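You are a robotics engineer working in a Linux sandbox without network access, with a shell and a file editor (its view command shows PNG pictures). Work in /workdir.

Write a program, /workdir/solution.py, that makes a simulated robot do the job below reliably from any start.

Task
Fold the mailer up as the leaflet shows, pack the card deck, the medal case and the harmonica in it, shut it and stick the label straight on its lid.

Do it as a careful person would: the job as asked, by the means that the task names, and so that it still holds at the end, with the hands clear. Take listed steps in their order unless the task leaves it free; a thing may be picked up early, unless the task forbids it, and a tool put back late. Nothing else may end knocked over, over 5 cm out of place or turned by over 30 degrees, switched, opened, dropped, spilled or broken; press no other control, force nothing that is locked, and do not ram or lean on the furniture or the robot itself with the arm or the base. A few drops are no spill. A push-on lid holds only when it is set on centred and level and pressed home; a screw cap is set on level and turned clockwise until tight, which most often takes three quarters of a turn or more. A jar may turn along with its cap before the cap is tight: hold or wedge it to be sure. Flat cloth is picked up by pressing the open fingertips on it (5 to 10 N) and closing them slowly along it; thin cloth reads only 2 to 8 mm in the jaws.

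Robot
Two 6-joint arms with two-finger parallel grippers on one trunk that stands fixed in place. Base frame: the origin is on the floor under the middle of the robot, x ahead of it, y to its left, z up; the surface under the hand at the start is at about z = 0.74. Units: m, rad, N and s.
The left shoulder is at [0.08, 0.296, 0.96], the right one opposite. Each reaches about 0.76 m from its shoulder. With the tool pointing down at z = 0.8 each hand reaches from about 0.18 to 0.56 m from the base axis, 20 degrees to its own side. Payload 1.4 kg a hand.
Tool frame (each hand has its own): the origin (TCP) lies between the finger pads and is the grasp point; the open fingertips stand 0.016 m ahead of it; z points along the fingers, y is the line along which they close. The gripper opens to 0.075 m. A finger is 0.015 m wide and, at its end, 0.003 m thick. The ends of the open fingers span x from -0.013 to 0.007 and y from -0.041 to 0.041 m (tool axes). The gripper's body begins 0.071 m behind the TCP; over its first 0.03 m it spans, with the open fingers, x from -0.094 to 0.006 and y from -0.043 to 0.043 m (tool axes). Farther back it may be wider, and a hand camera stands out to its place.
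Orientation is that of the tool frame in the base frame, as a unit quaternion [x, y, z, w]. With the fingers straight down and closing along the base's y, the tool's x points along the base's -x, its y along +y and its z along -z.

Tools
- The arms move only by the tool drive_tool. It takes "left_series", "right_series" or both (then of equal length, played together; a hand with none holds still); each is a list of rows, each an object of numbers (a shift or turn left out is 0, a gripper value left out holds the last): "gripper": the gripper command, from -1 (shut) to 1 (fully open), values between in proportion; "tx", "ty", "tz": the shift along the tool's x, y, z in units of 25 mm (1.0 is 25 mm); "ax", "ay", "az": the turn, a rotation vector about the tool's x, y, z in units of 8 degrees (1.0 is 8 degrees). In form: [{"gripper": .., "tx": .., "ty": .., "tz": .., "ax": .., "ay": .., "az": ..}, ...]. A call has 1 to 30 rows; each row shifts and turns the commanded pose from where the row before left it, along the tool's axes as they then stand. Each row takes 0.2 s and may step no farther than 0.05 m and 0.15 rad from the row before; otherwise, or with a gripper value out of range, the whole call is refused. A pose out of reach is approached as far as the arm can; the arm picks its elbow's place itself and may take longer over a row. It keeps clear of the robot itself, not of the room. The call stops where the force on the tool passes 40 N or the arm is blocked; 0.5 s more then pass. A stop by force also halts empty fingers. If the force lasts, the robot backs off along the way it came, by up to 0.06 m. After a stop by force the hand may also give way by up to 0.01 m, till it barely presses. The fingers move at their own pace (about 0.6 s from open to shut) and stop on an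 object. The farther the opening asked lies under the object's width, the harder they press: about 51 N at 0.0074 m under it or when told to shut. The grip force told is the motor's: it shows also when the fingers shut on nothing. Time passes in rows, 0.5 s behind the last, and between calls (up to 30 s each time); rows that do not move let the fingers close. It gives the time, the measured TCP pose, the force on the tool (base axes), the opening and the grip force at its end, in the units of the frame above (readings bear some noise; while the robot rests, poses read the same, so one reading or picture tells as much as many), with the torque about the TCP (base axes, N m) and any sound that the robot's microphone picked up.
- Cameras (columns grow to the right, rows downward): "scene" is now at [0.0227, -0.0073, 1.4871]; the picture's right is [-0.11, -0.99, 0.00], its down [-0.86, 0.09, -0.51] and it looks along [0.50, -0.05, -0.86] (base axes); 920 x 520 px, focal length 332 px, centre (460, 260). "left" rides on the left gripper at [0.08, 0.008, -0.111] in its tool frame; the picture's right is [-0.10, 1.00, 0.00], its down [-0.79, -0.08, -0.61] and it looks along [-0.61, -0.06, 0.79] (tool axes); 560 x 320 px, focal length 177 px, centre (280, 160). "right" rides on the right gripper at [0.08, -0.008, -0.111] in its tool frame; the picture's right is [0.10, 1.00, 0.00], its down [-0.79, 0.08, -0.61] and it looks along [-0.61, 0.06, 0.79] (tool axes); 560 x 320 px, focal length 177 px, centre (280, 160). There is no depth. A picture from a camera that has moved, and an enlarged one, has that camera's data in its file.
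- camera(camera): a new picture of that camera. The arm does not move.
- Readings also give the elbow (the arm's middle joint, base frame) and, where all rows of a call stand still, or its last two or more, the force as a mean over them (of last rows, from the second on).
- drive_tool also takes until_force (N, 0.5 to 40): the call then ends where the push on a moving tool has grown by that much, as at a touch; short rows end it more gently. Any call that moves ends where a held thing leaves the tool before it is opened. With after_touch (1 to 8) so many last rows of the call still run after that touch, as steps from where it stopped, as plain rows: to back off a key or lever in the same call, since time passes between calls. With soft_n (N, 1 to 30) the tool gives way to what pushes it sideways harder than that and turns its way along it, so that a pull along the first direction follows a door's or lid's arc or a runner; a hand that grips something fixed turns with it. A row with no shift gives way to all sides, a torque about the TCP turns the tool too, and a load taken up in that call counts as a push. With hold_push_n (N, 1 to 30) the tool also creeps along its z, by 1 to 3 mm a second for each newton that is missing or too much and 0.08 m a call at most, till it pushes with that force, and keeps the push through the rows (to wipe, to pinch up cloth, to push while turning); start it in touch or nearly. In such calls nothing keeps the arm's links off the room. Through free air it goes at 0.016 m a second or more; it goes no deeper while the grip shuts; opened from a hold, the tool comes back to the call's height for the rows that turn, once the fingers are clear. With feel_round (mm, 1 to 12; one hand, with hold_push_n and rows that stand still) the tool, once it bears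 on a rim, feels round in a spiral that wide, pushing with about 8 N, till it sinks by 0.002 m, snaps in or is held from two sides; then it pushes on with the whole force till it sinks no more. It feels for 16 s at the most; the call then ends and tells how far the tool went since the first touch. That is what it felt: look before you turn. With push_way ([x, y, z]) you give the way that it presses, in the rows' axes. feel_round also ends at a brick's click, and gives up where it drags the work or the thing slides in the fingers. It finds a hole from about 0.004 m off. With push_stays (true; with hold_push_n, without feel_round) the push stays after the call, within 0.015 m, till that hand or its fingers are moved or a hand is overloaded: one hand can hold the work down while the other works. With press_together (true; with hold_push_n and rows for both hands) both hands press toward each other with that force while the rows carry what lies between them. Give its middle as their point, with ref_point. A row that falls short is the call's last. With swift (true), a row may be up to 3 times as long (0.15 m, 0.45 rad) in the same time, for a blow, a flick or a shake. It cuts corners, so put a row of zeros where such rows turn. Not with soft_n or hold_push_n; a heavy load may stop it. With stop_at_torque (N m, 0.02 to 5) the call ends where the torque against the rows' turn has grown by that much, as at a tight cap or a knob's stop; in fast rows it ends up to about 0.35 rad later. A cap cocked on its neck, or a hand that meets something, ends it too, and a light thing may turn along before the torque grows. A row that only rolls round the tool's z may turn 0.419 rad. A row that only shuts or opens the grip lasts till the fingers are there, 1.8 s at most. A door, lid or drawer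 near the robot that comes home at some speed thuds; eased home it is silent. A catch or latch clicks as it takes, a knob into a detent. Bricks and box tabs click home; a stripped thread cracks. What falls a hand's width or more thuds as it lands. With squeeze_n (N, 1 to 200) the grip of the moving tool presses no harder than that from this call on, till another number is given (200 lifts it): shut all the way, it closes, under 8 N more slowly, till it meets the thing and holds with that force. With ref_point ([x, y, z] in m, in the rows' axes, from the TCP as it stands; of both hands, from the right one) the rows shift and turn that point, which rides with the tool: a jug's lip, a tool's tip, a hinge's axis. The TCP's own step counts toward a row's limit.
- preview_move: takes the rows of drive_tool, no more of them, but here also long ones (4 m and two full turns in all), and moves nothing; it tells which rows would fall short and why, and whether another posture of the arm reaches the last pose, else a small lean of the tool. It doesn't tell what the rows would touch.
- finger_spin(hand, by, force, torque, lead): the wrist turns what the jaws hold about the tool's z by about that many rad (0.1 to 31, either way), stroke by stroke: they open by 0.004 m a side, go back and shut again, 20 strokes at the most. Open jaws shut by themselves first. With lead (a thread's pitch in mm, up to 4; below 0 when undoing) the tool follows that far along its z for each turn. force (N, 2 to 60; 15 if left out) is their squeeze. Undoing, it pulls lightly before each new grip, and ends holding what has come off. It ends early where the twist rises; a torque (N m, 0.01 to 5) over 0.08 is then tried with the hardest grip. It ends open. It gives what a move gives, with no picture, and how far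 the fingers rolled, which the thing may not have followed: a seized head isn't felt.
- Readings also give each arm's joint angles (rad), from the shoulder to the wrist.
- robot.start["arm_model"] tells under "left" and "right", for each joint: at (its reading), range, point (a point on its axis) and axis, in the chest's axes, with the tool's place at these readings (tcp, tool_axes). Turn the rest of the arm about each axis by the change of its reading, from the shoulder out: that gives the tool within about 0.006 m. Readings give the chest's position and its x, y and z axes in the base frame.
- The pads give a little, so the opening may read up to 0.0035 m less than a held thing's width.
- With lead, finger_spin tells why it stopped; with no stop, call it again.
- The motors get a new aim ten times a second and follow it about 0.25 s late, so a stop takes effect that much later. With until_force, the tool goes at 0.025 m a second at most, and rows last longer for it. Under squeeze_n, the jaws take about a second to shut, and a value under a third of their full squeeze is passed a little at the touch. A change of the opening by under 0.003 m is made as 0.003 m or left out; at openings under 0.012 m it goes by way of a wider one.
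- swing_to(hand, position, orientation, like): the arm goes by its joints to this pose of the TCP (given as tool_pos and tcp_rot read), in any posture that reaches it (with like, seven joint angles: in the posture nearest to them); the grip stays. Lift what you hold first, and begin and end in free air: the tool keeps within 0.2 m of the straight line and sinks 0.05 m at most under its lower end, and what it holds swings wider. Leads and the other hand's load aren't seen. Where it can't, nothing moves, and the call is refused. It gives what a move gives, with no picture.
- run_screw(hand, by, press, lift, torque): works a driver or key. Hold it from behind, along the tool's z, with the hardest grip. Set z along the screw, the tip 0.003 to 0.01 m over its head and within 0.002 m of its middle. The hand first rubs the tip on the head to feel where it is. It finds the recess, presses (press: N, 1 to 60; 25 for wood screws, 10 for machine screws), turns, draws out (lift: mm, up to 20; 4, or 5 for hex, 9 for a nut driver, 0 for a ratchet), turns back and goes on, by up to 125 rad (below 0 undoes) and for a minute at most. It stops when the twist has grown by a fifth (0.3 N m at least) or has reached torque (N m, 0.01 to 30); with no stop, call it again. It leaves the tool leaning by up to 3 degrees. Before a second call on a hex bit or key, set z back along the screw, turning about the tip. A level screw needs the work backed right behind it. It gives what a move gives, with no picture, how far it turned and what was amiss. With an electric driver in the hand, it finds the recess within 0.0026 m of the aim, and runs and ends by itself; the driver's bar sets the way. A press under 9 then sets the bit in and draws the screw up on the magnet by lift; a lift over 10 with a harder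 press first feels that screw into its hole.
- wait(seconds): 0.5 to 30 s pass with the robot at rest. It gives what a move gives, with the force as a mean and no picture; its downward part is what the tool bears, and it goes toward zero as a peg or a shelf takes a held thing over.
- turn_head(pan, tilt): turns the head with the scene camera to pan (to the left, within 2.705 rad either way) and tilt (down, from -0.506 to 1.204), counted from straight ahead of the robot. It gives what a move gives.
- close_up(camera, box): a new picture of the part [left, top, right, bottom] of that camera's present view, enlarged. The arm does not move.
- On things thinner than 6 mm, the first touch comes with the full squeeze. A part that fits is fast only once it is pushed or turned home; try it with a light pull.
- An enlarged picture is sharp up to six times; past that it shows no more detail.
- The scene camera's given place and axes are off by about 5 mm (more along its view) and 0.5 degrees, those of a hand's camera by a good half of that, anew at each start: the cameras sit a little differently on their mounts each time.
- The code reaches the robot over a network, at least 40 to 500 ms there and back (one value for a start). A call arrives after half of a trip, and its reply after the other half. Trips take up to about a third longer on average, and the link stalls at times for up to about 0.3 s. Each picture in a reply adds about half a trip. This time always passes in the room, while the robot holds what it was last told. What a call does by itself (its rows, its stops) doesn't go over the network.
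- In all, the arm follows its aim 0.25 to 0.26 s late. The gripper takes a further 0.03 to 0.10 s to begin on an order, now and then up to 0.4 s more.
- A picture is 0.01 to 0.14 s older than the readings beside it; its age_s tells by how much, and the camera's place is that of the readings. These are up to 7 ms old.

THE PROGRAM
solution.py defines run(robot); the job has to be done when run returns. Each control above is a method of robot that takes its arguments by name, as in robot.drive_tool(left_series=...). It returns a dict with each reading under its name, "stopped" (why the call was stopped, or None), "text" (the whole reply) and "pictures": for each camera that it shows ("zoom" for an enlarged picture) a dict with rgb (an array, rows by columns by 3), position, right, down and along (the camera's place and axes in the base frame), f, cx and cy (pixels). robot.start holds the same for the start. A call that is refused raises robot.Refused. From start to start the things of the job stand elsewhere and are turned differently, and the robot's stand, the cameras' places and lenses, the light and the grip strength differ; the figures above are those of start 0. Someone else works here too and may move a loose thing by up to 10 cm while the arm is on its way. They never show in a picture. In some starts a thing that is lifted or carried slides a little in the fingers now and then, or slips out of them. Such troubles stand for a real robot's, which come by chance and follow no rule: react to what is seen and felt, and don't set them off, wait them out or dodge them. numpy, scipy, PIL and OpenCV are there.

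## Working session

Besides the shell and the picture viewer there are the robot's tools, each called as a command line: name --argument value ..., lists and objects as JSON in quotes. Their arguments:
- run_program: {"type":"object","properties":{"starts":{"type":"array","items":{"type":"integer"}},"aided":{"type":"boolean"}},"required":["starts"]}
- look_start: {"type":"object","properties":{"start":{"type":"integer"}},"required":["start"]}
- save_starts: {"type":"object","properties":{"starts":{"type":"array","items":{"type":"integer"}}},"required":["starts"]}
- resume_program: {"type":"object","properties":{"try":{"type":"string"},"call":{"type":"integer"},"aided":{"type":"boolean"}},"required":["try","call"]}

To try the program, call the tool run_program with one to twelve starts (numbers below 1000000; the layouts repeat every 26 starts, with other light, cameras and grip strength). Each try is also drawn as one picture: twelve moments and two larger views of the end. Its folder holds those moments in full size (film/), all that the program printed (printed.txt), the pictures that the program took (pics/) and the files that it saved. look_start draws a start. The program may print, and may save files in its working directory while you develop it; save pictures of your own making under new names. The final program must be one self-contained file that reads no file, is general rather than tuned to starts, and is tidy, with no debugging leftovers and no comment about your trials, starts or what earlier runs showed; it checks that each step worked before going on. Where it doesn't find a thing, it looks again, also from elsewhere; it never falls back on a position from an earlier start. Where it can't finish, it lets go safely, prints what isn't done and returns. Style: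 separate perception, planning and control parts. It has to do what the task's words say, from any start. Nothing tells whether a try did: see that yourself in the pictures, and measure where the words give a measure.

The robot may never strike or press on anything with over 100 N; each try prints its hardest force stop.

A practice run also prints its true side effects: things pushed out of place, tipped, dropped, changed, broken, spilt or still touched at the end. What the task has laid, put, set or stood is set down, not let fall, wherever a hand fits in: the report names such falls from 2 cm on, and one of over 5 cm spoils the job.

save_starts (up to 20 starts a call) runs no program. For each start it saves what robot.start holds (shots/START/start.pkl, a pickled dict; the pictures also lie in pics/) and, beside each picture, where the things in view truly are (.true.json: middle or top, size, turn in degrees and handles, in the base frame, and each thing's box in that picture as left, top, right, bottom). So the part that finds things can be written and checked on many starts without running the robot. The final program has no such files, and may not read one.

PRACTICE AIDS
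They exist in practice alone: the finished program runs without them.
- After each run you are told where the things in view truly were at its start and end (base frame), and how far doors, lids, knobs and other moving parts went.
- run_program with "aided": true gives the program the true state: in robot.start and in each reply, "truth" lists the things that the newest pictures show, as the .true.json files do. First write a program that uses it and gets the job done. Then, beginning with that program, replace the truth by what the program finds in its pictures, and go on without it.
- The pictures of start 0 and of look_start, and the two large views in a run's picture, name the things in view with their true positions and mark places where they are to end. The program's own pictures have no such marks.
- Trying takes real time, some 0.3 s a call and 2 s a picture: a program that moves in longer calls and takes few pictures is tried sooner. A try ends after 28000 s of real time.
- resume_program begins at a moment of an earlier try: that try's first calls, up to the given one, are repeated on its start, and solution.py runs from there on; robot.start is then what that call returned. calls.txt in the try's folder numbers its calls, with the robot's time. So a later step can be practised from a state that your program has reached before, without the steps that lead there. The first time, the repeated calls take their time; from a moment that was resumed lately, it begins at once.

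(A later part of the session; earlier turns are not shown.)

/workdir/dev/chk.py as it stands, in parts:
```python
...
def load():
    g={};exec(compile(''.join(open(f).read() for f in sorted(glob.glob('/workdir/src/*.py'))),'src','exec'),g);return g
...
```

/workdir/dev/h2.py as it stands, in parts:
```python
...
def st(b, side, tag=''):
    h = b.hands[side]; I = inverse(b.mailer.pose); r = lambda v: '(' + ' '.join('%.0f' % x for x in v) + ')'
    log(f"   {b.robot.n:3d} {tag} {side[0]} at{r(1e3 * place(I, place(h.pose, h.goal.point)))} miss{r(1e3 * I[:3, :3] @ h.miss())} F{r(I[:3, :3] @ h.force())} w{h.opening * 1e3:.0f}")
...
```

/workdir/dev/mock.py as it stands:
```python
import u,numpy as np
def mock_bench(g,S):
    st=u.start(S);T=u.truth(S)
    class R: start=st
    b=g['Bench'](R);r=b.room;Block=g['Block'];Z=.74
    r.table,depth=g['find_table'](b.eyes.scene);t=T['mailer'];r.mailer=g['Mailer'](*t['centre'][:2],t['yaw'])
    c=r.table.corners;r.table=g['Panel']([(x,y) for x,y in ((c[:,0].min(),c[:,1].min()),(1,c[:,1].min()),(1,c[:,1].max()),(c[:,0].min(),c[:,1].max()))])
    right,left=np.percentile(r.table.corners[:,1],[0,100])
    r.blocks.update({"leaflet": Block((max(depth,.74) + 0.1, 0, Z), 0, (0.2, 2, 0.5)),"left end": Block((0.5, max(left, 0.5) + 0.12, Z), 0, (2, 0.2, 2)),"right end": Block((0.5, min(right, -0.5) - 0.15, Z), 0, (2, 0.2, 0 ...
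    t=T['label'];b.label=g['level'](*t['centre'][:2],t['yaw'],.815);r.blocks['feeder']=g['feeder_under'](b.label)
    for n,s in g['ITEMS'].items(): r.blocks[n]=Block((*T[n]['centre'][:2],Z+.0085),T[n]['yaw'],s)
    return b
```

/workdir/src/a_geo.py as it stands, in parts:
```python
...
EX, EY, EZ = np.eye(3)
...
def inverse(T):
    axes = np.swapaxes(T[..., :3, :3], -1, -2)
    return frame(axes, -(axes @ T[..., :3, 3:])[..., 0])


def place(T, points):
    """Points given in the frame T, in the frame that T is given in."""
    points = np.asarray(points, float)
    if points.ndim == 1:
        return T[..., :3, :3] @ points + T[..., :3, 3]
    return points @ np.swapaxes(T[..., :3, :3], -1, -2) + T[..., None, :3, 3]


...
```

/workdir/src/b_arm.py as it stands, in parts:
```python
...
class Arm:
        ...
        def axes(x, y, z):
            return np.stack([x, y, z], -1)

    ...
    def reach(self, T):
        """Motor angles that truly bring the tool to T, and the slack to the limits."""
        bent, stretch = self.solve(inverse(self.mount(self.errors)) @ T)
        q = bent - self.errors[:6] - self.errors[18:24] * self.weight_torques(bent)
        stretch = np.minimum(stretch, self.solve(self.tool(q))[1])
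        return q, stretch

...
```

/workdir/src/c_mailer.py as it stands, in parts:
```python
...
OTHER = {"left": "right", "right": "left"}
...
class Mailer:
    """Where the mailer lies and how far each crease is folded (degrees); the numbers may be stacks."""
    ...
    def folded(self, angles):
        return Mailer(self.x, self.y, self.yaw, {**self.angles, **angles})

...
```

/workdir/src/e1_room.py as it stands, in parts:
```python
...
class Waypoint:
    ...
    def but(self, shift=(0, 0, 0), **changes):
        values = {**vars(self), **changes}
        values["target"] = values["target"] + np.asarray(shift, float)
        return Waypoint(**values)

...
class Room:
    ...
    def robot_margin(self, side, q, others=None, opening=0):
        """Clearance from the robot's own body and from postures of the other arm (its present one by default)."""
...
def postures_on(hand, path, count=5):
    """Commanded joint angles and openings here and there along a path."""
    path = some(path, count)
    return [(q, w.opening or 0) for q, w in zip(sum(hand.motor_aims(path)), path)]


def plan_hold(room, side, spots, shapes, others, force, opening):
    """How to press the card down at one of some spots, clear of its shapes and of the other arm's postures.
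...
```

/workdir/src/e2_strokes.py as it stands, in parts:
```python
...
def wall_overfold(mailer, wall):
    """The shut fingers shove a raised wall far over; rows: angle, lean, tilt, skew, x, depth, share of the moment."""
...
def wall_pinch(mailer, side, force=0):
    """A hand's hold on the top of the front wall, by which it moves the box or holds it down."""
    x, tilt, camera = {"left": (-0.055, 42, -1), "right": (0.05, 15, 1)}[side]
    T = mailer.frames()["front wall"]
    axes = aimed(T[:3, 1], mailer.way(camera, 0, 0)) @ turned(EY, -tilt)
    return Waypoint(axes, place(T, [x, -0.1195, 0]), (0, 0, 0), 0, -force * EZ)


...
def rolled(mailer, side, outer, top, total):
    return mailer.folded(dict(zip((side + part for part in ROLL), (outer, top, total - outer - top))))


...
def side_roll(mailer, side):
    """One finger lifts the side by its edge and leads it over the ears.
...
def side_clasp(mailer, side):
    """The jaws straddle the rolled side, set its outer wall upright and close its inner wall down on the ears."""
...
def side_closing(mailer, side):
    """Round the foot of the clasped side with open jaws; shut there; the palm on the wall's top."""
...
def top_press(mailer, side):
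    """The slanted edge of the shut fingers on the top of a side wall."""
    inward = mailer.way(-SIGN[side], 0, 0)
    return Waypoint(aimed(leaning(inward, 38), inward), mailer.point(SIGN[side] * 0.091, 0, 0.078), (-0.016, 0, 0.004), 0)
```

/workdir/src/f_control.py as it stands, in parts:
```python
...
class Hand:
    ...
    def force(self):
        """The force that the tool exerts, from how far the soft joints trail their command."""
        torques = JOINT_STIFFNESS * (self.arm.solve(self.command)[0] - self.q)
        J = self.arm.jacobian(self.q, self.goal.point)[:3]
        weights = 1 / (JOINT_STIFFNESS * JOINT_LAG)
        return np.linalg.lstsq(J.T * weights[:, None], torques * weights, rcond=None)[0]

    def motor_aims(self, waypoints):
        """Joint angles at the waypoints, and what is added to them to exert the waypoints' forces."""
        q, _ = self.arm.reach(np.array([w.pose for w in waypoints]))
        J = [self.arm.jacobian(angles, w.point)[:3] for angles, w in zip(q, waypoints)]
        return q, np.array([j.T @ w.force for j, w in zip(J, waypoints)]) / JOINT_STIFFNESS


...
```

```bash
cd /workdir; sed -n '/== 5/,$p' runs/072_start12/log.txt | cut -c1-170 | grep -v "^     *[0-9]* \(release\|press\|let_go\)" | head -150
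```

```text
== 5 fold the long walls
  plan_hold  right F18 o0 m25
   126 press r at(-27 28 -1) miss(-3 2 3) F(-0 -0 -15) w0
   127 free_wing r at(-28 29 -1) miss(-2 1 3) F(-0 3 -17) w0
   130 flick_up l at(-108 241 -3) miss(1 2 2) F(0 -0 -3) w50
   131 flick_up l at(-103 229 -2) miss(-1 5 -1) F(2 -6 -1) w51
   132 flick_up l at(-103 190 107) miss(1 -1 2) F(3 -6 -3) w51
   133 flick_up l at(-115 237 111) miss(1 -0 0) F(-0 -0 1) w50
  LOOK 135 0.421 0.008 -42.6 e+8,-3,-0.6 w0.12 BW=5(6) LID=-0(-2)
   136 release r at(-18 19 34) miss(1 1 2) F(0 -0 1) w0
  plan_hold  right F16 o0 m25
   140 press r at(32 -102 0) miss(-2 4 1) F(-0 1 -16) w0
   143 go_under l at(-105 227 1) miss(1 1 1) F(1 0 -1) w40
   145 go_under l at(-104 41 250) miss(0 -0 -1) F(-0 -1 1) w40
   146 back_off l at(-104 204 169) miss(0 -1 0) F(-0 -0 0) w40
   148 release r at(34 -91 59) miss(1 -0 0) F(0 1 3) w0
  LOOK 150 0.422 0.008 -42.7 e+9,-3,-0.7 w0.07 FW=24(13) BW=1(7)
  plan_hold  right F18 o0 m25
   153 press r at(-17 -1 -2) miss(-3 1 3) F(-1 0 -17) w0
   154 free_wing r at(-17 -1 -1) miss(-3 1 3) F(-1 3 -18) w0
   157 flick_up l at(-106 242 -3) miss(-1 1 2) F(-0 -0 -2) w50
   158 flick_up l at(-101 228 -1) miss(-3 6 -2) F(2 -5 -1) w51
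   159 flick_up l at(-100 184 104) miss(-2 3 5) F(2 -6 -1) w51
   160 flick_up l at(-114 236 110) miss(0 -0 1) F(-0 -0 1) w50
  LOOK 162 0.422 0.008 -42.7 e+8,-3,-0.7 w0.12 BW=6(7) LID=-1
   163 release r at(-6 -11 34) miss(-0 2 2) F(0 -0 1) w0
  plan_hold  right F18 o0 m25
   167 press r at(-18 -29 -0) miss(-2 4 2) F(-0 0 -18) w0
   170 go_under l at(-104 226 1) miss(-0 -0 1) F(1 0 -1) w40
   171 go_under l at(-105 80 154) miss(1 2 -0) F(-0 -1 1) w40
   172 back_off l at(-106 224 108) miss(2 -0 2) F(-1 -0 1) w40
   173 release r at(-20 -43 37) miss(-1 0 1) F(-0 -1 2) w0
  LOOK 175 0.421 0.008 -42.6 e+8,-3,-0.6 w0.33 BW=32(30)
CHECKPOINT 5_fron 175 pics 47 t 390 cpu 32
  plan_hold  left F19 o60 m-4
  plan_hold  left F19 o0 m25
   179 press l at(-22 32 -2) miss(2 -2 4) F(-0 -0 -19) w0
   182 go_under r at(40 -125 2) miss(0 -0 -0) F(1 2 -4) w0
   183 go_under r at(40 -11 38) miss(-0 -3 -1) F(-0 5 -7) w0
   185 back_off r at(40 -128 72) miss(0 -0 -1) F(-0 0 -0) w0
  LOOK 187 0.423 0.009 -41.7 e+8,-4,+0.3 w0.17 FW=82(82)
   188 release l at(-25 45 35) miss(0 -0 1) F(0 0 0) w0
CHECKPOINT 5_back 188 pics 49 t 446 cpu 35
  plan_hold  right F19 o60 m16
   192 press r at(209 -6 -4) miss(1 6 5) F(-0 0 -18) w60
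   195 go_under l at(-112 205 64) miss(0 1 0) F(1 0 -1) w0
   197 go_under l at(-61 -9 24) miss(11 23 13) F(0 -0 -1) w0
   199 back_off l at(-107 135 175) miss(1 0 0) F(-0 0 1) w0
  LOOK 201 0.416 0.015 -32.5 e-51,-14,-14.5 w0.48 FW=81(85) BW=28?2 LID=-3(-1)?6 RFE=-1(2)
   204 go_under l at(-112 212 53) miss(0 -1 1) F(0 -0 -0) w0
   206 go_under l at(-53 -13 41) miss(3 27 -4) F(-1 0 -4) w0
   208 back_off l at(-102 142 173) miss(0 1 1) F(-1 1 2) w0
  LOOK 210 0.422 0.003 -22.8 e-73,+7,-12.8 w0.60 FW=82(96) BW=85 LID=-2(82)?3 TF=-3(2) LBE=-2(1)
   211 release r at(188 -80 31) miss(1 -0 2) F(-0 -0 2) w60
CHECKPOINT 6 211 pics 53 t 549 cpu 40
== 6 fold the left side
  SETBACK 212 the right hand has no clear way < fold_side hold_box_at pinch tr travel
   NOWAY slack -0.26 [-0.27  1.03  1.03  0.81  1.75  0.4 ] [-0.45  0.72  1.36  1.19  1.9   2.32] 0.06
      {'mailer': (0.4, 46.5)}
      {}
   213 let_go r at(178 -96 79) miss(2 0 -0) F(0 0 0) w75
  LOOK 218 0.429 0.003 -11.7 e-66,+5,-2.7 w0.23 BW=85 TF=-2(2) LFE=7?2 LBE=5(1)?3 LOW=-39?4 LWT=-31?18 LIW=-31?16
  LOOK 219 0.425 0.003 -11.8 e-70,+5,-2.8 w0.23 BW=84 LFE=8 LBE=5(1)?2 LOW=-40?3 LWT=-33?7 LIW=-31?7
  SETBACK 220 the right hand has no clear way < fold_side hold_box_at pinch tr travel
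   NOWAY slack -0.43 [ 0.59 -0.24  1.84  1.43  1.6  -0.01] [-0.47  0.92  1.    1.44  1.82  2.49] 0.0749
      {}
      {}
  LOOK 225 0.422 0.005 -12.0 e-73,+7,-3.0 w0.21 BW=83 LFE=4 LBE=28(1)?3 LOW=-44?4 LWT=-38?12 LIW=-31?25
  LOOK 226 0.422 0.003 -11.7 e-73,+5,-2.7 w0.19 BW=80 LFE=6 LBE=28(1)?3 LOW=-44?3 LWT=-39?8 LIW=-31?10
  SETBACK 227 the right hand has no clear way < fold_side hold_box_at pinch tr travel
   NOWAY slack -0.42 [ 0.59 -0.24  1.84  1.43  1.6  -0.01] [-0.48  0.92  1.    1.45  1.81  2.48] 0.0749
      {}
      {}
  LOOK 232 0.426 0.003 -11.5 e-70,+4,-2.5 w0.22 BW=80 LFE=6?2 LBE=45(1)?5 LOW=-37?4 LWT=-44?13 LIW=-31?25
  LOOK 233 0.426 0.001 -11.4 e-69,+3,-2.4 w0.19 BW=79 LFE=7 LBE=45(1)?4 LOW=-33?4 LWT=-43?9 LIW=-31?10
  SETBACK 234 the right hand has no clear way < fold_side hold_box_at pinch tr travel
   NOWAY slack -0.43 [ 0.59 -0.24  1.84  1.43  1.6  -0.01] [-0.48  0.96  0.93  1.49  1.8   2.49] 0.0749
      {}
      {}
  LOOK 239 0.426 0.002 -11.5 e-69,+4,-2.5 w0.21 BW=78 LFE=7 LBE=45(1)?25 LOW=-34?4 LWT=-50?14 LIW=-31?25
  LOOK 240 0.426 0.001 -11.4 e-69,+3,-2.4 w0.19 BW=79 LFE=8?3 LBE=45(1)?4 LOW=-32?4 LWT=-52?9 LIW=-31?10
  SETBACK 241 the right hand has no clear way < fold_side hold_box_at pinch tr travel
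   NOWAY slack -0.43 [ 0.59 -0.24  1.84  1.43  1.6  -0.01] [-0.48  0.96  0.93  1.49  1.8   2.49] 0.0749
      {}
      {}
GAVE UP 6 the right hand has no clear way
```

```bash
cd /workdir && for s in 2 3 5; do echo "#### $s"; sed -n '/5_back/,$p' runs/072_start$s/log.txt | cut -c1-150 | grep -v "^     *[0-9]* \(release\|let_go\)\|^      {" | head -$([ $s = 3 ] && echo 95 || echo 22); done
```

```text
#### 2
CHECKPOINT 5_back 181 pics 49 t 436 cpu 34
  plan_hold  right F19 o60 m25
   185 press r at(210 -5 -2) miss(-0 5 3) F(-0 -0 -18) w60
   188 go_under l at(-113 205 65) miss(1 0 1) F(1 -0 -0) w0
   190 go_under l at(-64 1 45) miss(14 13 -7) F(1 -4 -10) w0
   192 back_off l at(-106 133 174) miss(-0 -0 2) F(-1 0 1) w0
  LOOK 194 0.429 -0.001 -31.3 e+7,-4,-0.3 w0.29 BW=77 LID=3(-0) RLW=-4(-9)
   195 release r at(207 -60 27) miss(1 1 2) F(0 -0 1) w60
CHECKPOINT 6 195 pics 51 t 497 cpu 36
== 6 fold the left side
  SETBACK 196 the right hand has no clear way < fold_side hold_box_at pinch tr travel
   NOWAY slack -0.13 [-0.11  1.1   0.97  0.9   2.25  1.11] [-0.44  0.66  1.46  1.11  1.88  2.09] 0.0598
   197 let_go r at(219 -89 64) miss(-1 -2 0) F(0 0 0) w75
  LOOK 202 0.429 -0.003 -31.1 e+6,-6,-0.1 w0.08 BW=76 LFE=1 LBE=-3(-1)?2 LOW=6?3 LWT=-3(-0)?18 LIW=-3(-0)?18
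  LOOK 203 0.428 -0.003 -31.2 e+6,-6,-0.2 w0.09 BW=76 LFE=2 LBE=-2(-1)?2 LOW=5?3 LWT=-4(-0)?8 LIW=-3(-0)?8
  SETBACK 204 the right hand has no clear way < fold_side hold_box_at pinch tr travel
   NOWAY slack -0.15 [ 0.6  -0.21  1.82  1.45  1.58 -0.09] [-0.42  0.61  1.55  1.04  1.91  2.11] 0.0749
  LOOK 209 0.428 -0.002 -31.3 e+6,-5,-0.3 w0.10 BW=76 LFE=3?2 LBE=-2(-1)?2 LOW=5?4 LWT=-5(-0)?17 LIW=-3(-0)?18
  LOOK 210 0.428 -0.003 -31.2 e+6,-6,-0.2 w0.07 BW=76 LFE=3 LBE=-2(-1)?2 LOW=5?2 LWT=-5(-0)?8 LIW=-3(-0)?8
  SETBACK 211 the right hand has no clear way < fold_side hold_box_at pinch tr travel
   NOWAY slack -0.15 [ 0.6  -0.21  1.82  1.45  1.58 -0.09] [-0.42  0.61  1.56  1.03  1.91  2.11] 0.0749
  LOOK 216 0.428 -0.003 -31.2 e+6,-6,-0.2 w0.08 BW=76 LFE=1 LBE=-2(-1)?2 LOW=6?3 LWT=-5(-0)?17 LIW=-3(-0)?18
#### 3
CHECKPOINT 5_back 175 pics 48 t 420 cpu 36
  plan_hold  right F19 o60 m25
   179 press r at(210 -4 -2) miss(-0 4 3) F(-0 1 -19) w60
   182 go_under l at(-113 202 72) miss(1 -0 0) F(1 -0 -1) w0
   184 go_under l at(-66 1 45) miss(16 13 -7) F(2 -4 -9) w0
   186 back_off l at(-107 137 174) miss(1 -0 2) F(-1 0 1) w0
  LOOK 188 0.404 -0.004 -40.6 e+8,-2,-0.6 w0.38 BW=82 LID=3(1)
   189 release r at(223 -28 27) miss(1 1 2) F(-0 -1 2) w60
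CHECKPOINT 6 189 pics 50 t 479 cpu 38
== 6 fold the left side
   193 pinch r at(50 -66 59) miss(0 0 1) F(-0 -0 0) w2
   194 hold_box_at r at(-43 -49 60) miss(0 -0 -0) F(-0 0 0) w2
   195 hold_box_at r at(-44 -51 57) miss(1 1 3) F(0 0 -15) w2
  LOOK 196 0.399 0.036 -89.8 e+8,-2,-0.8 w0.03 FW=88(88)
  plan_pokes  left m11
   200 fold_ear l at(-62 35 17) miss(1 -3 1) F(2 1 -0) w0
   202 fold_ear l at(-147 29 62) miss(0 -0 -1) F(-0 0 0) w0
  LOOK 204 0.400 0.037 -89.9 e+9,-1,-0.9 w0.10 BW=75(76) LBE=81(82)
  plan_pokes  left m9
   208 fold_ear l at(-61 -37 13) miss(-0 6 3) F(1 -1 0) w0
   210 fold_ear l at(-147 -42 53) miss(-0 0 1) F(-2 -1 1) w0
  LOOK 212 0.399 0.037 -89.8 e+8,-1,-0.8 w0.18 BW=74(76) LFE=89(88)
   215 pinch l at(-101 37 61) miss(1 1 0) F(0 0 -1) w2
   216 straighten_back_wall l at(-92 17 51) miss(-1 2 1) F(-0 -1 -1) w2
   218 straighten_back_wall l at(-97 25 56) miss(1 1 1) F(-0 -1 1) w2
   219 let_go l at(-98 1 99) miss(0 -1 -0) F(-0 -0 0) w26
  LOOK 221 0.400 0.037 -89.7 e+9,-1,-0.7 w0.16 BW=84(80) LID=5(0) LBE=80(82) LLW=4(0)
  straighten_back_wall 212 left 
CHECKPOINT 6_roll 221 pics 57 t 586 cpu 46
   224 flick_up l at(-257 -2 -3) miss(-1 2 2) F(0 -0 -3) w50
   225 flick_up l at(-244 -1 -3) miss(-4 1 -0) F(3 -0 -2) w50
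   226 flick_up l at(-194 -0 94) miss(-17 0 -1) F(0 -0 1) w50
   227 flick_up l at(-258 -0 98) miss(2 0 0) F(-0 0 1) w50
  LOOK 229 0.399 0.036 -89.7 e+8,-2,-0.7 w0.19 LOW=2 LWT=-1(0)?5 LIW=0(0)?5
   232 flick_up l at(-258 -1 -3) miss(0 1 2) F(0 -0 -2) w50
   233 flick_up l at(-245 -1 -3) miss(-4 1 -0) F(4 -0 -1) w50
   234 flick_up l at(-199 -2 93) miss(-11 2 1) F(2 0 1) w50
   235 flick_up l at(-258 -0 98) miss(2 0 0) F(-0 -0 3) w50
  LOOK 237 0.399 0.036 -89.8 e+8,-2,-0.8 w0.20 LOW=7 LWT=0(1)?5 LIW=1(0)?5
   240 go_under l at(-241 -1 4) miss(0 1 1) F(0 0 -0) w47
   TEXT 242 left hand out of reach, approached as far as the arm can: row 3 (row 3: the arm would meet the other arm; short by 0.003 m and 0.017 rad)
   242 go_under l at(-76 -0 105) miss(11 0 -42) F(4 12 -38) w47
   TEXT 244 left hand out of reach, approached as far as the arm can: row 1 (row 1: the arm would meet the other arm; short by 0.01 m and 0.035 rad)
   244 roll_side l at(-77 -0 104) miss(12 0 69) F(-44 -36 61) w40
  LOOK 246 0.398 0.035 -89.6 e+7,-3,-0.6 w0.30 LBE=83(90) LOW=90(90) LWT=21(23)?7 LIW=16(12)?7
   TEXT 249 left hand out of reach, approached as far as the arm can: row 3 (row 3: the arm would meet the other arm; short by 0.004 m and 0.0 rad)
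   249 go_under l at(-80 -0 124) miss(16 0 -0) F(2 1 -3) w48
   250 go_under l at(-108 1 135) miss(14 -0 -2) F(2 1 -3) w48
  SETBACK 250 a finger does not get under the card < fold_side roll_side roll_side go_under
   251 let_go l at(-140 -22 178) miss(14 1 -1) F(1 1 -2) w63
   252 let_go r at(62 -62 105) miss(0 -0 0) F(-0 -0 0) w17
  LOOK 258 0.398 0.036 -90.0 e+7,-2,-1.0 w0.03 BW=78 LFE=86(88)?2 LBE=80(82) LOW=53(51) LWT=22(36)?12 LIW=23(11)?12
  LOOK 259 0.398 0.036 -89.9 e+8,-2,-0.9 w0.04 BW=77 LFE=86(88)?2 LBE=79(82) LOW=52(51) LWT=22(36)?6 LIW=23(11)?6
   263 pinch r at(52 -66 58) miss(-2 1 2) F(-0 -0 0) w2
   264 hold_box_at r at(50 -60 60) miss(-1 0 0) F(0 -0 1) w2
   265 hold_box_at r at(51 -61 57) miss(-1 1 3) F(-0 -0 -14) w2
  LOOK 266 0.398 0.039 -89.7 e+8,-2,-0.7 w0.04 FW=88(88)
   269 pinch l at(-146 33 59) miss(44 2 1) F(8 0 -3) w3
   270 straighten_back_wall l at(-144 14 48) miss(51 5 4) F(9 -1 -4) w2
   272 straighten_back_wall l at(-143 19 54) miss(47 8 3) F(9 0 -5) w2
   273 let_go l at(-145 -6 96) miss(1 -0 1) F(-0 -1 2) w26
  LOOK 275 0.395 0.036 -89.9 e+7,+10,+0.1 w0.24 BW=84(76) LBE=97(81) LOW=52(21) LWT=23(56) LIW=23(11)
  straighten_back_wall 266 left 
CHECKPOINT 6_roll 275 pics 69 t 715 cpu 56
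   278 go_under l at(-138 -0 118) miss(-0 0 0) F(-0 0 -0) w48
   TEXT 279 left hand out of reach, approached as far as the arm can: row 16 (row 16: the arm would meet the other arm; short by 0.003 m and 0.017 rad
   TEXT 280 left hand out of reach, approached as far as the arm can: row 2 (row 2: the arm would meet the other arm; short by 0.003 m and 0.035 rad)
   280 go_under l at(-67 -9 98) miss(2 9 -35) F(0 10 -32) w40
   TEXT 282 left hand out of reach, approached as far as the arm can: row 2 (row 2: the arm would meet the other arm; short by 0.01 m and 0.035 rad)
   282 roll_side l at(-63 -4 102) miss(-1 4 71) F(-48 -35 63) w40
  LOOK 284 0.394 0.033 -89.7 e+6,+7,+0.3 w0.27 BW=84(76) LBE=96(81) LOW=35(21) LWT=41?9 LIW=13(11)?9
   287 go_under l at(-163 -0 102) miss(-0 0 1) F(0 0 -1) w48
   TEXT 288 left hand out of reach, approached as far as the arm can: row 17 (row 17: the arm would meet the other arm; short by 0.003 m and 0.017 rad
   TEXT 289 left hand out of reach, approached as far as the arm can: row 3 (row 3: the arm would meet the other arm; short by 0.003 m and 0.035 rad)
   289 go_under l at(-70 -9 97) miss(5 9 -34) F(-0 9 -30) w44
   TEXT 291 left hand out of reach, approached as far as the arm can: row 1 (row 1: the arm would meet the other arm; short by 0.007 m and 0.017 rad)
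   291 roll_side l at(-69 -7 98) miss(4 7 74) F(-48 -35 70) w40
  LOOK 293 0.396 0.031 -90.2 e+8,+5,-0.2 w0.25 BW=84(76) LBE=94(81) LOW=13(11) LWT=41?9 LIW=12(7)?9
   296 go_under l at(-199 -0 71) miss(3 0 1) F(1 1 -2) w48
   TEXT 297 left hand out of reach, approached as far as the arm can: row 21 (row 21: the arm would meet the other arm; short by 0.003 m and 0.0 rad)
   298 go_under l at(-85 -9 75) miss(20 9 -13) F(-2 1 -5) w40
   TEXT 300 left hand out of reach, approached as far as the arm can: row 2 (row 2: the arm would meet the other arm; short by 0.011 m and 0.035 rad)
   300 roll_side l at(-81 -3 79) miss(16 3 93) F(-29 -44 102) w40
  LOOK 302 0.396 0.026 -89.7 e+8,-2,-0.7 w0.16 LBE=91(61) LLW=3(-0) LOW=12(11) LWT=42?8 LIW=12(11)?8
   305 go_under l at(-198 -3 68) miss(1 3 2) F(0 0 -1) w48
   TEXT 306 left hand out of reach, approached as far as the arm can: row 19 (row 19: the arm would meet the other arm; short by 0.004 m and 0.0 rad)
   307 go_under l at(-92 -6 74) miss(27 6 -11) F(-1 0 -3) w40
   TEXT 309 left hand out of reach, approached as far as the arm can: row 2 (row 2: the arm would meet the other arm; short by 0.009 m and 0.035 rad)
   309 roll_side l at(-86 -1 79) miss(21 1 94) F(-26 -46 102) w40
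  LOOK 311 0.395 0.030 -89.4 e+7,-3,-0.4 w0.17 BW=84(78) LBE=94(46) LLW=3(-2) LOW=11(10) LWT=15(16)?9 LIW=7?9
   314 go_under l at(-231 -2 37) miss(2 2 2) F(0 0 0) w48
   TEXT 315 left hand out of reach, approached as far as the arm can: row 25 (row 25: the arm would meet the other arm; short by 0.003 m and 0.017 rad
   TEXT 316 left hand out of reach, approached as far as the arm can: row 2 (row 2: the arm would meet the other arm; short by 0.003 m and 0.017 rad)
   316 go_under l at(-74 -2 107) miss(9 2 -44) F(5 13 -40) w48
   TEXT 318 left hand out of reach, approached as far as the arm can: row 1 (row 1: the arm would meet the other arm; short by 0.011 m and 0.035 rad)
#### 5
CHECKPOINT 5_back 182 pics 49 t 455 cpu 36
  plan_hold  right F19 o60 m25
   186 press r at(211 -7 -5) miss(-1 7 6) F(-0 1 -19) w60
   189 go_under l at(-113 204 65) miss(1 1 1) F(0 0 0) w0
   191 go_under l at(-64 -7 25) miss(14 20 12) F(-0 -0 -1) w0
   193 back_off l at(-107 133 176) miss(1 0 1) F(-1 0 1) w0
  LOOK 195 0.410 0.018 -34.3 e+3,-3,+0.7 w0.56 BW=41?3 LID=-4?5
   198 go_under l at(-113 190 86) miss(1 1 1) F(1 -0 -1) w0
   200 go_under l at(-64 -4 26) miss(14 17 11) F(-0 -0 -0) w0
   202 back_off l at(-104 136 173) miss(0 2 2) F(-2 1 2) w0
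  LOOK 204 0.407 0.021 -34.0 e+0,+1,+0.0 w0.46 BW=17?5 LID=-4(0)?7
   207 go_under l at(-112 222 22) miss(0 1 -0) F(0 0 0) w0
   209 go_under l at(-62 -5 26) miss(12 18 10) F(-0 -0 -1) w0
   211 back_off l at(-106 172 159) miss(0 1 -0) F(-0 0 1) w0
  LOOK 213 0.410 0.038 -32.7 e+4,+18,+1.3 w0.56 BW=70(28) LID=10(0)
  SETBACK 213 the back wall does not stay up < fold_long_walls fold_wall_over fold_wall_over
   214 let_go r at(248 -100 31) miss(1 1 2) F(0 0 0) w75
  LOOK 220 0.418 0.031 -29.3 e+12,+11,+4.7 w0.16 FW=81?2 BW=58?3 LID=-66?3
  LOOK 221 0.416 0.026 -30.3 e+10,+6,+3.7 w0.13 FW=84 BW=55 LID=-63 LOW=4(0)
CHECKPOINT 5_back 221 pics 58 t 616 cpu 45
  plan_hold  right F19 o60 m16
   225 press r at(210 -6 -4) miss(-0 6 5) F(-0 1 -19) w60
```

```bash
cd /workdir && cat dev/sheet.py; ls runs/072_start12 runs/072_start12/film | head -80 | tr '\n' ' '; grep -n "def back\|def over" exp/p*.py | head -20
```

```text
import sys,glob,cv2,numpy as np,os
def last(): return sorted(glob.glob('/workdir/runs/*'))[-1]
if __name__=='__main__':
    a=sys.argv[1:];run=last() if a[0]=='-' else glob.glob('/workdir/runs/%03d_start%s'%(int(a[0].split('_')[0]),(a[0]+'_*').split('_')[1]))[0]
    pat=a[1];cols=int(a[2]) if len(a)>2 else 3
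    f=sorted(sum([glob.glob(f'{run}/ov_{p[2:]}*.jpg' if p[:2]=='ov' else f'{run}/pics/*{p}*.png') for p in pat.split(',')],[]));f=[x for x in f if not os.path.basename(x).startswith('000')] or f
    if len(a)>3: f=eval('f['+a[3]+']') if ':' in a[3] else [f[int(i)] for i in a[3].split(',')]
    w=(int(a[4]) if len(a)>4 else 1680)//cols;h=int(w*.568);ims=[]
    for x in f:
        im=cv2.resize(cv2.imread(x),(w,h),interpolation=cv2.INTER_AREA);im=im if 'ov_' in x else (255*(im/255.)**.8).astype(np.uint8);cv2.putText(im,os.path.basename(x)[:-4],(4,16),0,.5,(0,255,255),1);ims.append(im)
    while len(ims)%cols: ims.append(ims[0]*0)
    cv2.imwrite('/workdir/dev/t.png',np.vstack([np.hstack(ims[i:i+cols]) for i in range(0,len(ims),cols)]));print(run,len(f))
runs/072_start12: calls.txt cp_3.pkl cp_4.pkl cp_5.pkl cp_5_back.pkl cp_5_fron.pkl cp_6.pkl film film.png log.txt ov_135_0.jpg ov_135_1.jpg ov_150_0.jpg ov_150_1.jpg ov_162_0.jpg ov_162_1.jpg ov_175_0.jpg ov_175_1.jpg ov_187_0.jpg ov_187_1.jpg ov_201_0.jpg ov_201_1.jpg ov_210_0.jpg ov_210_1.jpg ov_218_0.jpg ov_219_0.jpg ov_225_0.jpg ov_226_0.jpg ov_232_0.jpg ov_233_0.jpg ov_239_0.jpg ov_240_0.jpg pics printed.txt solution.py  runs/072_start12/film: 00_0s.png 01_36s.png 02_59s.png 03_95s.png 04_125s.png 05_179s.png 06_216s.png 07_278s.png 08_352s.png 09_496s.png 10_575s.png 11_607s.png exp/prim.py:128:def back_off(b, P, path, out):
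exp/prim.py:149:def overfold(b, crease, P, panel, camera, rows, spots):
```

```bash
cd /workdir && python3 - <<'E'
import cv2,numpy as np
f=['runs/072_start12/ov_187_0.jpg','runs/072_start12/ov_201_0.jpg','runs/072_start12/ov_201_1.jpg','runs/072_start5/ov_195_0.jpg','runs/072_start5/ov_195_1.jpg','runs/072_start2/ov_194_0.jpg']
ims=[cv2.resize(cv2.imread(x),(690,390)) for x in f]
cv2.imwrite('dev/t.png',np.vstack([np.hstack(ims[i:i+2]) for i in (0,2,4)]))
E
sed -n 145,200p exp/prim.py; grep -n "overfold" exp/p*.py | head
```

```text
            c.move(P, *path, pace=.012); b.st(P, 'end')
        b.look(**see); b.st(H); back_off(b, P, path, out); b.look('rest', **see, need={crease: 35}); assume(b, **{key: top * .55 - 5})
    if spots: release(b, H)
    b.save(crease[:4] + 'up')
def overfold(b, crease, P, panel, camera, rows, spots):
    c = b.c; H = OTHER[P]; s = np.sign(rows[0][4]); see = dict(half=.2, at=(0, .04 * s + .03, .06)); key = crease.replace(' ', '_')
    m = b.m; a = m.angles[crease]; out = m.way(0, s, 0); top = rows[-1][0]
    path, states = shove(m, crease, panel, [(a, *rows[0][1:])] + [r for r in rows[1:] if r[0] > a + 5], m.way(*camera))
    log('--- over', crease); b.check2(P, path, states)
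    if spots: press(b, H, plan_hold(b.room, H, [m.point(*p, .0015) for p in spots], [m.folded({crease: x}) for x in np.linspace(top, a, 4)], postures(b, P, path), 16))
    w = path[0].but(force=0 * EZ); b.travel(P, w.but(out * .025 + .003 * EZ)); c.move(P, w); b.st(P, 'under')
    c.move(P, *path, pace=.015); b.st(P, 'end'); c.wait(20); b.st(H); back_off(b, P, path, out); release(b, H)
    b.look('rest', **see, need={crease: 88}); assume(b, **{key: 88}); b.save(crease[:4] + 'over')

def pinch_way(m, side, x, tilt, camera, depth=.012, force=0):
    F = m.frames()['front wall']; A = aimed(F[:3, 1], m.way(camera, 0, 0)) @ turned(EY, -tilt)
    return Waypoint(A, place(F, [x, -.1315 + depth, 0]), 0 * EZ, 0, -force * EZ)
def plan_pinch(b, side, states, others=None, xs=(.03, .05, .07)):
    best = None; s = SIGN[side]
    for x in xs:
        for camera in (s, -s):
            for tilt in (-30, -15, 0, 15, 30, 40):
                score = .03
                for m in states:
                    w = pinch_way(m, side, s * x, tilt, camera, force=10); q, slack = b.hands[side].arm.reach(w.pose)
                    qc = sum(b.hands[side].motor_aims([w]))[0]
                    g = b.room.gaps(side, q, .03, mailer=m, skip=['arm', 'front wall'])
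                    score = min(score, slack * .08, min(min(v) for v in g.values()), *(b.room.robot_margin(side, a, others or []) for a in (q, qc)))
                score += .0001 * tilt * camera * s + .05 * x
                if best is None or score > best[0]: best = (score, s * x, tilt, camera)
    log('   check pinch', side, best); return best[1:]
def pinch(b, side, grip, upright=88, force=10):
    m = b.m; w = pinch_way(m, side, *grip).but(opening=.03)
    b.travel(side, w.but(-.045 * w.axes[:, 2])); b.c.move(side, w, pace=.012); b.c.move(side, *[w.but(opening=0)] * 4)
    b.room.mailer = m = m.folded({'front wall': upright}); b.c.move(side, pinch_way(m, side, *grip), pinch_way(m, side, *grip, force=force), pace=.01); b.st(side, 'pinch')
def unpinch(b, side):
    h = b.hands[side]; w = h.goal.but(force=0 * EZ); b.c.move(side, w, *[w.but(opening=.03)] * 3, w.but(-.05 * w.axes[:, 2], opening=.03), pace=.012)
def slide_box(b, side, grip, goal):
    m = b.m; turn = wrap(goal[2] - m.yaw); n = int(max(abs(turn) / 4, np.hypot(goal[0] - m.x, goal[1] - m.y) / .015)) + 1
    stages = [m.moved(m.x + (goal[0] - m.x) * t, m.y + (goal[1] - m.y) * t, m.yaw + turn * t) for t in np.linspace(0, 1, n + 1)]
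    b.c.move(side, *[pinch_way(s, side, *grip) for s in stages], pace=.012); b.room.mailer = stages[-1]
def sweep(m, crease, at, angles, moment, rest=None, extra=lambda a: {}):
    out = []; P = PANELS[crease]; rest = angles[0] if rest is None else rest
    for a in angles:
        s = m.folded({crease: a, **extra(a)}); F = s.frames()[crease]; lever = (np.array([*at, 0]) - P.hinge) @ P.outward
        out.append(Touch(place(F, [*at, -CARD / 2]), F[:3, 2], F[:3, 2] * moment / lever * np.clip((a - rest) / 25, 0, 1), s))
    return out
def fold_ear(b, name, top=135, hold=10):
    P = name.split()[0]; m = b.m; wall = PANELS[name].parent; a = m.angles[name]; sy = 1 if wall == 'back wall' else -1
    w0 = m.angles[wall]; extra = (lambda x: {wall: np.interp(x, [0, 90, 140], [w0, w0 + 3, w0 + 4])}) if sy > 0 else (lambda x: {})
    T = sweep(m, name, (SIGN[P] * .139, sy * .074), np.r_[a - 18, np.linspace(a, top, 19)], .075, a - 5, extra); T[0].mailer = m
    for t in T: t.force = t.force + EZ * np.interp(t.mailer.angles[name], [50, 90, 130], [.3, 0, -.2]) * np.linalg.norm(t.force)
    t0 = time.time(); path, margin = plan_pokes(b.room, P, T); I = inverse(m.pose)[:3, :3]
    log('   check ear', name, 'margin %.3f' % margin, 't %.1f' % (time.time() - t0), [np.round(I @ w.axes[:, 2], 1).tolist() for w in path[::10]], [np.round(I @ w.axes[:, 0], 1).tolist() for w in path[::10]])
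    b.travel(P, path[0]); b.c.move(P, *path, pace=.01); b.st(P, 'ear end'); b.look(half=.12, at=(SIGN[P] * .09, sy * .03, .04), need={name: top})
    if hold: b.c.wait(hold)
exp/prim.py:149:def overfold(b, crease, P, panel, camera, rows, spots):
```

View /workdir/dev/t.png

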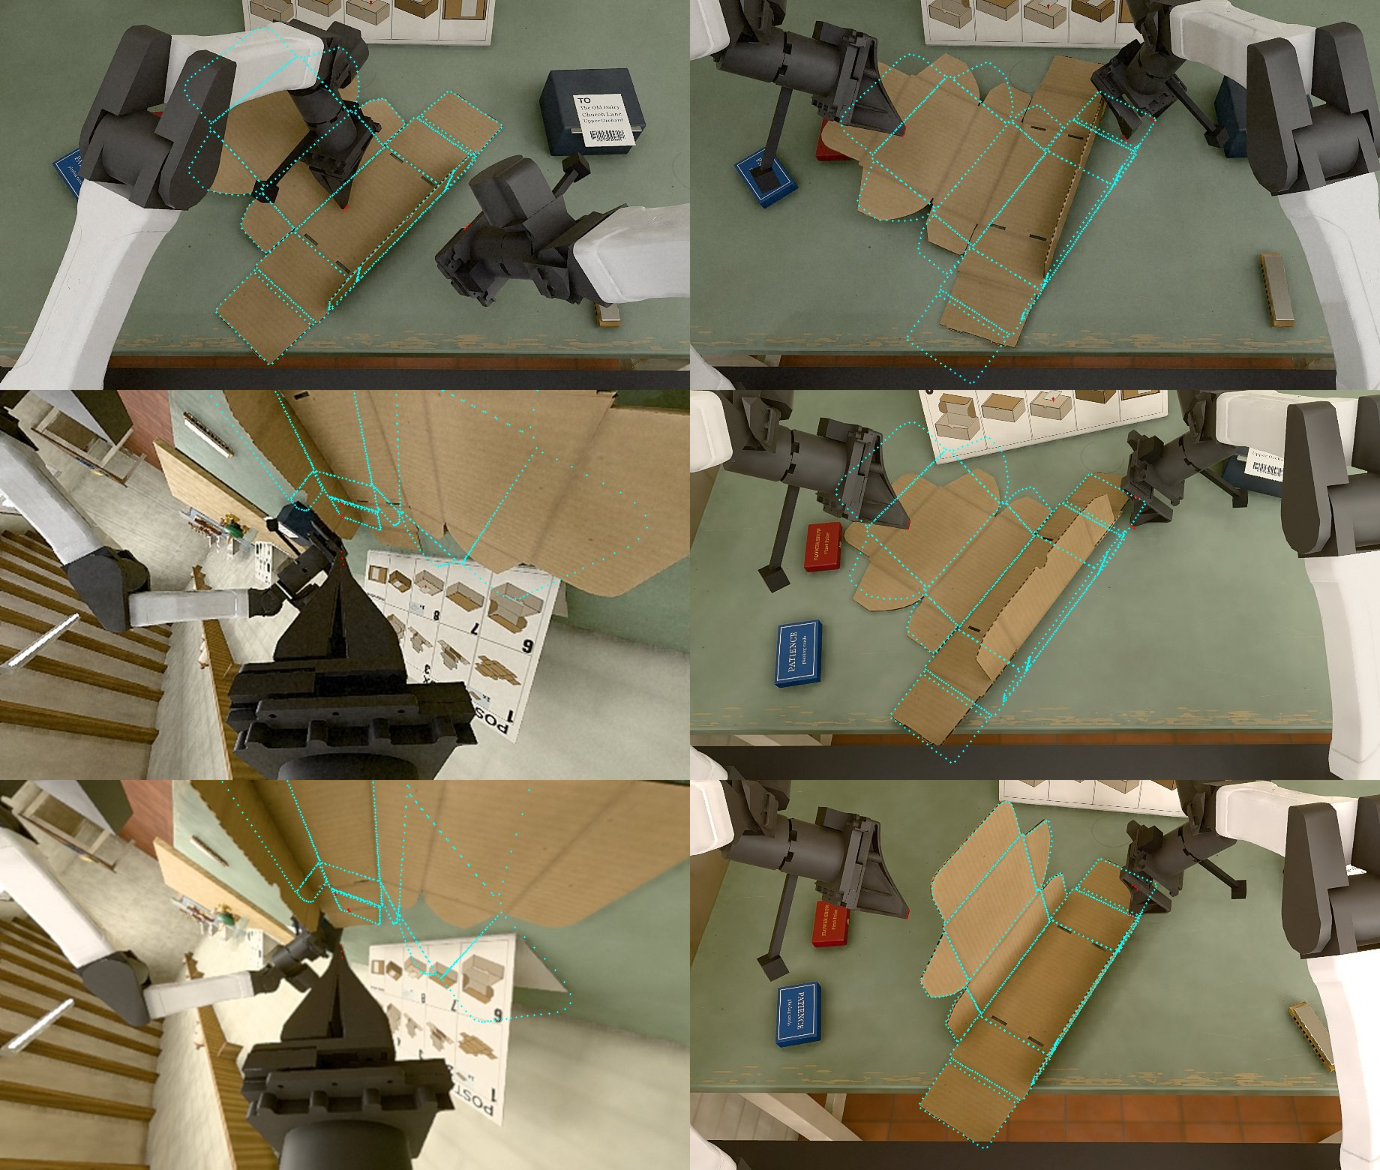

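```bash
cd /workdir && cat dev/chk.py; cat > dev/q5.py <<'E'
import sys;sys.path.insert(0,'/workdir/dev')
from chk import *
g=load();globals().update(g);b=mock_bench(g,3);room=b.room
for yaw in (-31,-41,-51,-61):
    m=Mailer(.413,0,yaw).folded({'back wall':80,'front wall':14});room.mailer=m
    shapes=[m.folded({'front wall':a}) for a in np.linspace(14,142,4)]
    path=wall_overfold(m,'front wall');others=postures_on(b.hands['right'],path)
    for spots in ([(x,y) for x in(-.02,0) for y in (.015,.03)],[(x,y) for x in(-.06,-.04) for y in (.015,.03)]):
      for op in(0,.04):
        w,mg=plan_hold(room,'left',place(m.pose,[(x,y,.0015) for x,y in spots]),shapes,others,19,op)
        I=inverse(m.pose);print(yaw,op,'m%.0f'%(mg*1e3),np.round(place(I,w.target),3),'F%.0f'%w.force[2],np.round(I[:3,:3]@w.axes[:,2],2),np.round(I[:3,:3]@w.axes[:,0],2))
for side,st in(('left',Mailer(.4,.036,-90)),('right',Mailer(.39,0,-90))):
    m=st.folded({'back wall':82,'front wall':88});H=OTHER[side]
    hold=wall_pinch(m,H,15);hp=postures_on(b.hands[H],[hold],1)+[(b.hands[H].arm.reach(hold.pose)[0],0)]
    for name,path in(('roll',side_roll(m,side)),('clasp',side_clasp(rolled(m,side,50,48,110),side)),('closing',[w.but(force=-24*EZ*(k==2)) for k,w in enumerate(side_closing(m,side))]),('top',[top_press(m,side).but(force=-24*EZ)])):
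        q,push=b.hands[side].motor_aims(path)
        print(side,name,[[int(1e3*room.robot_margin(side,a,[h],w.opening)) for a,w in list(zip(q+push,path))[::-1][:16:2][::-1]] for h in hp])
E
python3 dev/q5.py
```

```text
# offline check of strokes: chk(g,b,side,path,shapes)
import sys;sys.path.insert(0,'/workdir/dev')
import glob,numpy as np,u
from mock import mock_bench
np.set_printoptions(suppress=True,linewidth=200,precision=2)
def load():
    g={};exec(compile(''.join(open(f).read() for f in sorted(glob.glob('/workdir/src/*.py'))),'src','exec'),g);return g
def chk(b,side,path,shapes=None,tag=''):
    h=b.hands[side];q,s=h.arm.reach(np.array([w.pose for w in path]));_,push=h.motor_aims(path);s2=h.arm.solve(h.arm.tool(q+push))[1]
    out=[]
    for k,w in enumerate(path):
        G=b.room.gaps(side,q[k],w.opening or 0,mailer=shapes[k*len(shapes)//len(path)] if shapes else None,skip=['arm','card deck','medal case','harmonica'])
        n=min(G,key=lambda n:G[n][1]);out.append((G[n][1],n,k))
    print(tag,side,'slack %.2f@%d cmd %.2f'%(s.min(),s.argmin(),s2.min()),'give %.2f'%abs(push).max(),'body %.0f %s@%d'%(min(out)[0]*1e3,*min(out)[1:]),'n',len(path))
-31 0 m-7 [-0.02  0.01  0.  ] F-19 [ 0.3  -0.17 -0.94] [-0.95 -0.07 -0.29]
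-31 0.04 m-15 [-0.02  0.03  0.  ] F-19 [ 0.15  0.09 -0.98] [-0.84 -0.51 -0.17]
-31 0 m-6 [-0.04  0.01  0.  ] F-19 [ 0.3  -0.17 -0.94] [-0.95 -0.07 -0.29]
-31 0.04 m-10 [-0.06  0.03  0.  ] F-19 [ 0.49  0.1  -0.87] [-0.85 -0.17 -0.5 ]
-41 0 m-13 [-0.02  0.01  0.  ] F-19 [ 0.32 -0.11 -0.94] [-0.93 -0.23 -0.29]
-41 0.04 m-14 [-0.02  0.03  0.  ] F-19 [ 0.34  0.01 -0.94] [-0.94 -0.02 -0.34]
-41 0 m-9 [-0.06  0.01  0.  ] F-19 [ 0.16 -0.06 -0.98] [-0.97 -0.2  -0.15]
-41 0.04 m-11 [-0.06  0.03  0.  ] F-19 [ 0.17  0.   -0.98] [-0.98 -0.02 -0.17]
-51 0 m-13 [-0.02  0.03  0.  ] F-19 [ 0.49  0.1  -0.87] [-0.85 -0.17 -0.5 ]
-51 0.04 m-13 [-0.02  0.03  0.  ] F-19 [ 0.49  0.1  -0.87] [-0.85 -0.17 -0.5 ]
-51 0 m-7 [-0.06  0.03  0.  ] F-19 [ 0.34  0.07 -0.94] [-0.92 -0.18 -0.34]
-51 0.04 m-7 [-0.06  0.03  0.  ] F-19 [ 0.34  0.07 -0.94] [-0.92 -0.18 -0.34]
-61 0 m-15 [-0.02  0.03  0.  ] F-19 [ 0.5   0.01 -0.87] [-0.87 -0.02 -0.5 ]
-61 0.04 m-15 [-0.02  0.03  0.  ] F-19 [ 0.5   0.01 -0.87] [-0.87 -0.02 -0.5 ]
-61 0 m-10 [-0.06  0.03  0.  ] F-19 [ 0.32  0.12 -0.94] [-0.88 -0.34 -0.34]
-61 0.04 m-10 [-0.06  0.03  0.  ] F-19 [ 0.32  0.12 -0.94] [-0.88 -0.34 -0.34]
left roll [[-8, -8, -8, -7, -5, -4, -7, -8], [-12, -14, -12, -9, -5, -8, -21, -34]]
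left clasp [[75, 54, 52, 49, 37, 20, -19, -27], [72, 49, 46, 42, 35, 15, -43, -38]]
left closing [[-23, 3], [-32, 0]]
left top [[26], [22]]
right roll [[54, 53, 51, 51, 50, 49, 50, 50], [36, 32, 30, 30, 31, 33, 32, 28]]
right clasp [[65, 65, 65, 65, 65, 65, 57, 60], [65, 65, 65, 65, 65, 61, 39, 36]]
right closing [[65, 55], [39, 41]]
right top [[90], [71]]
```

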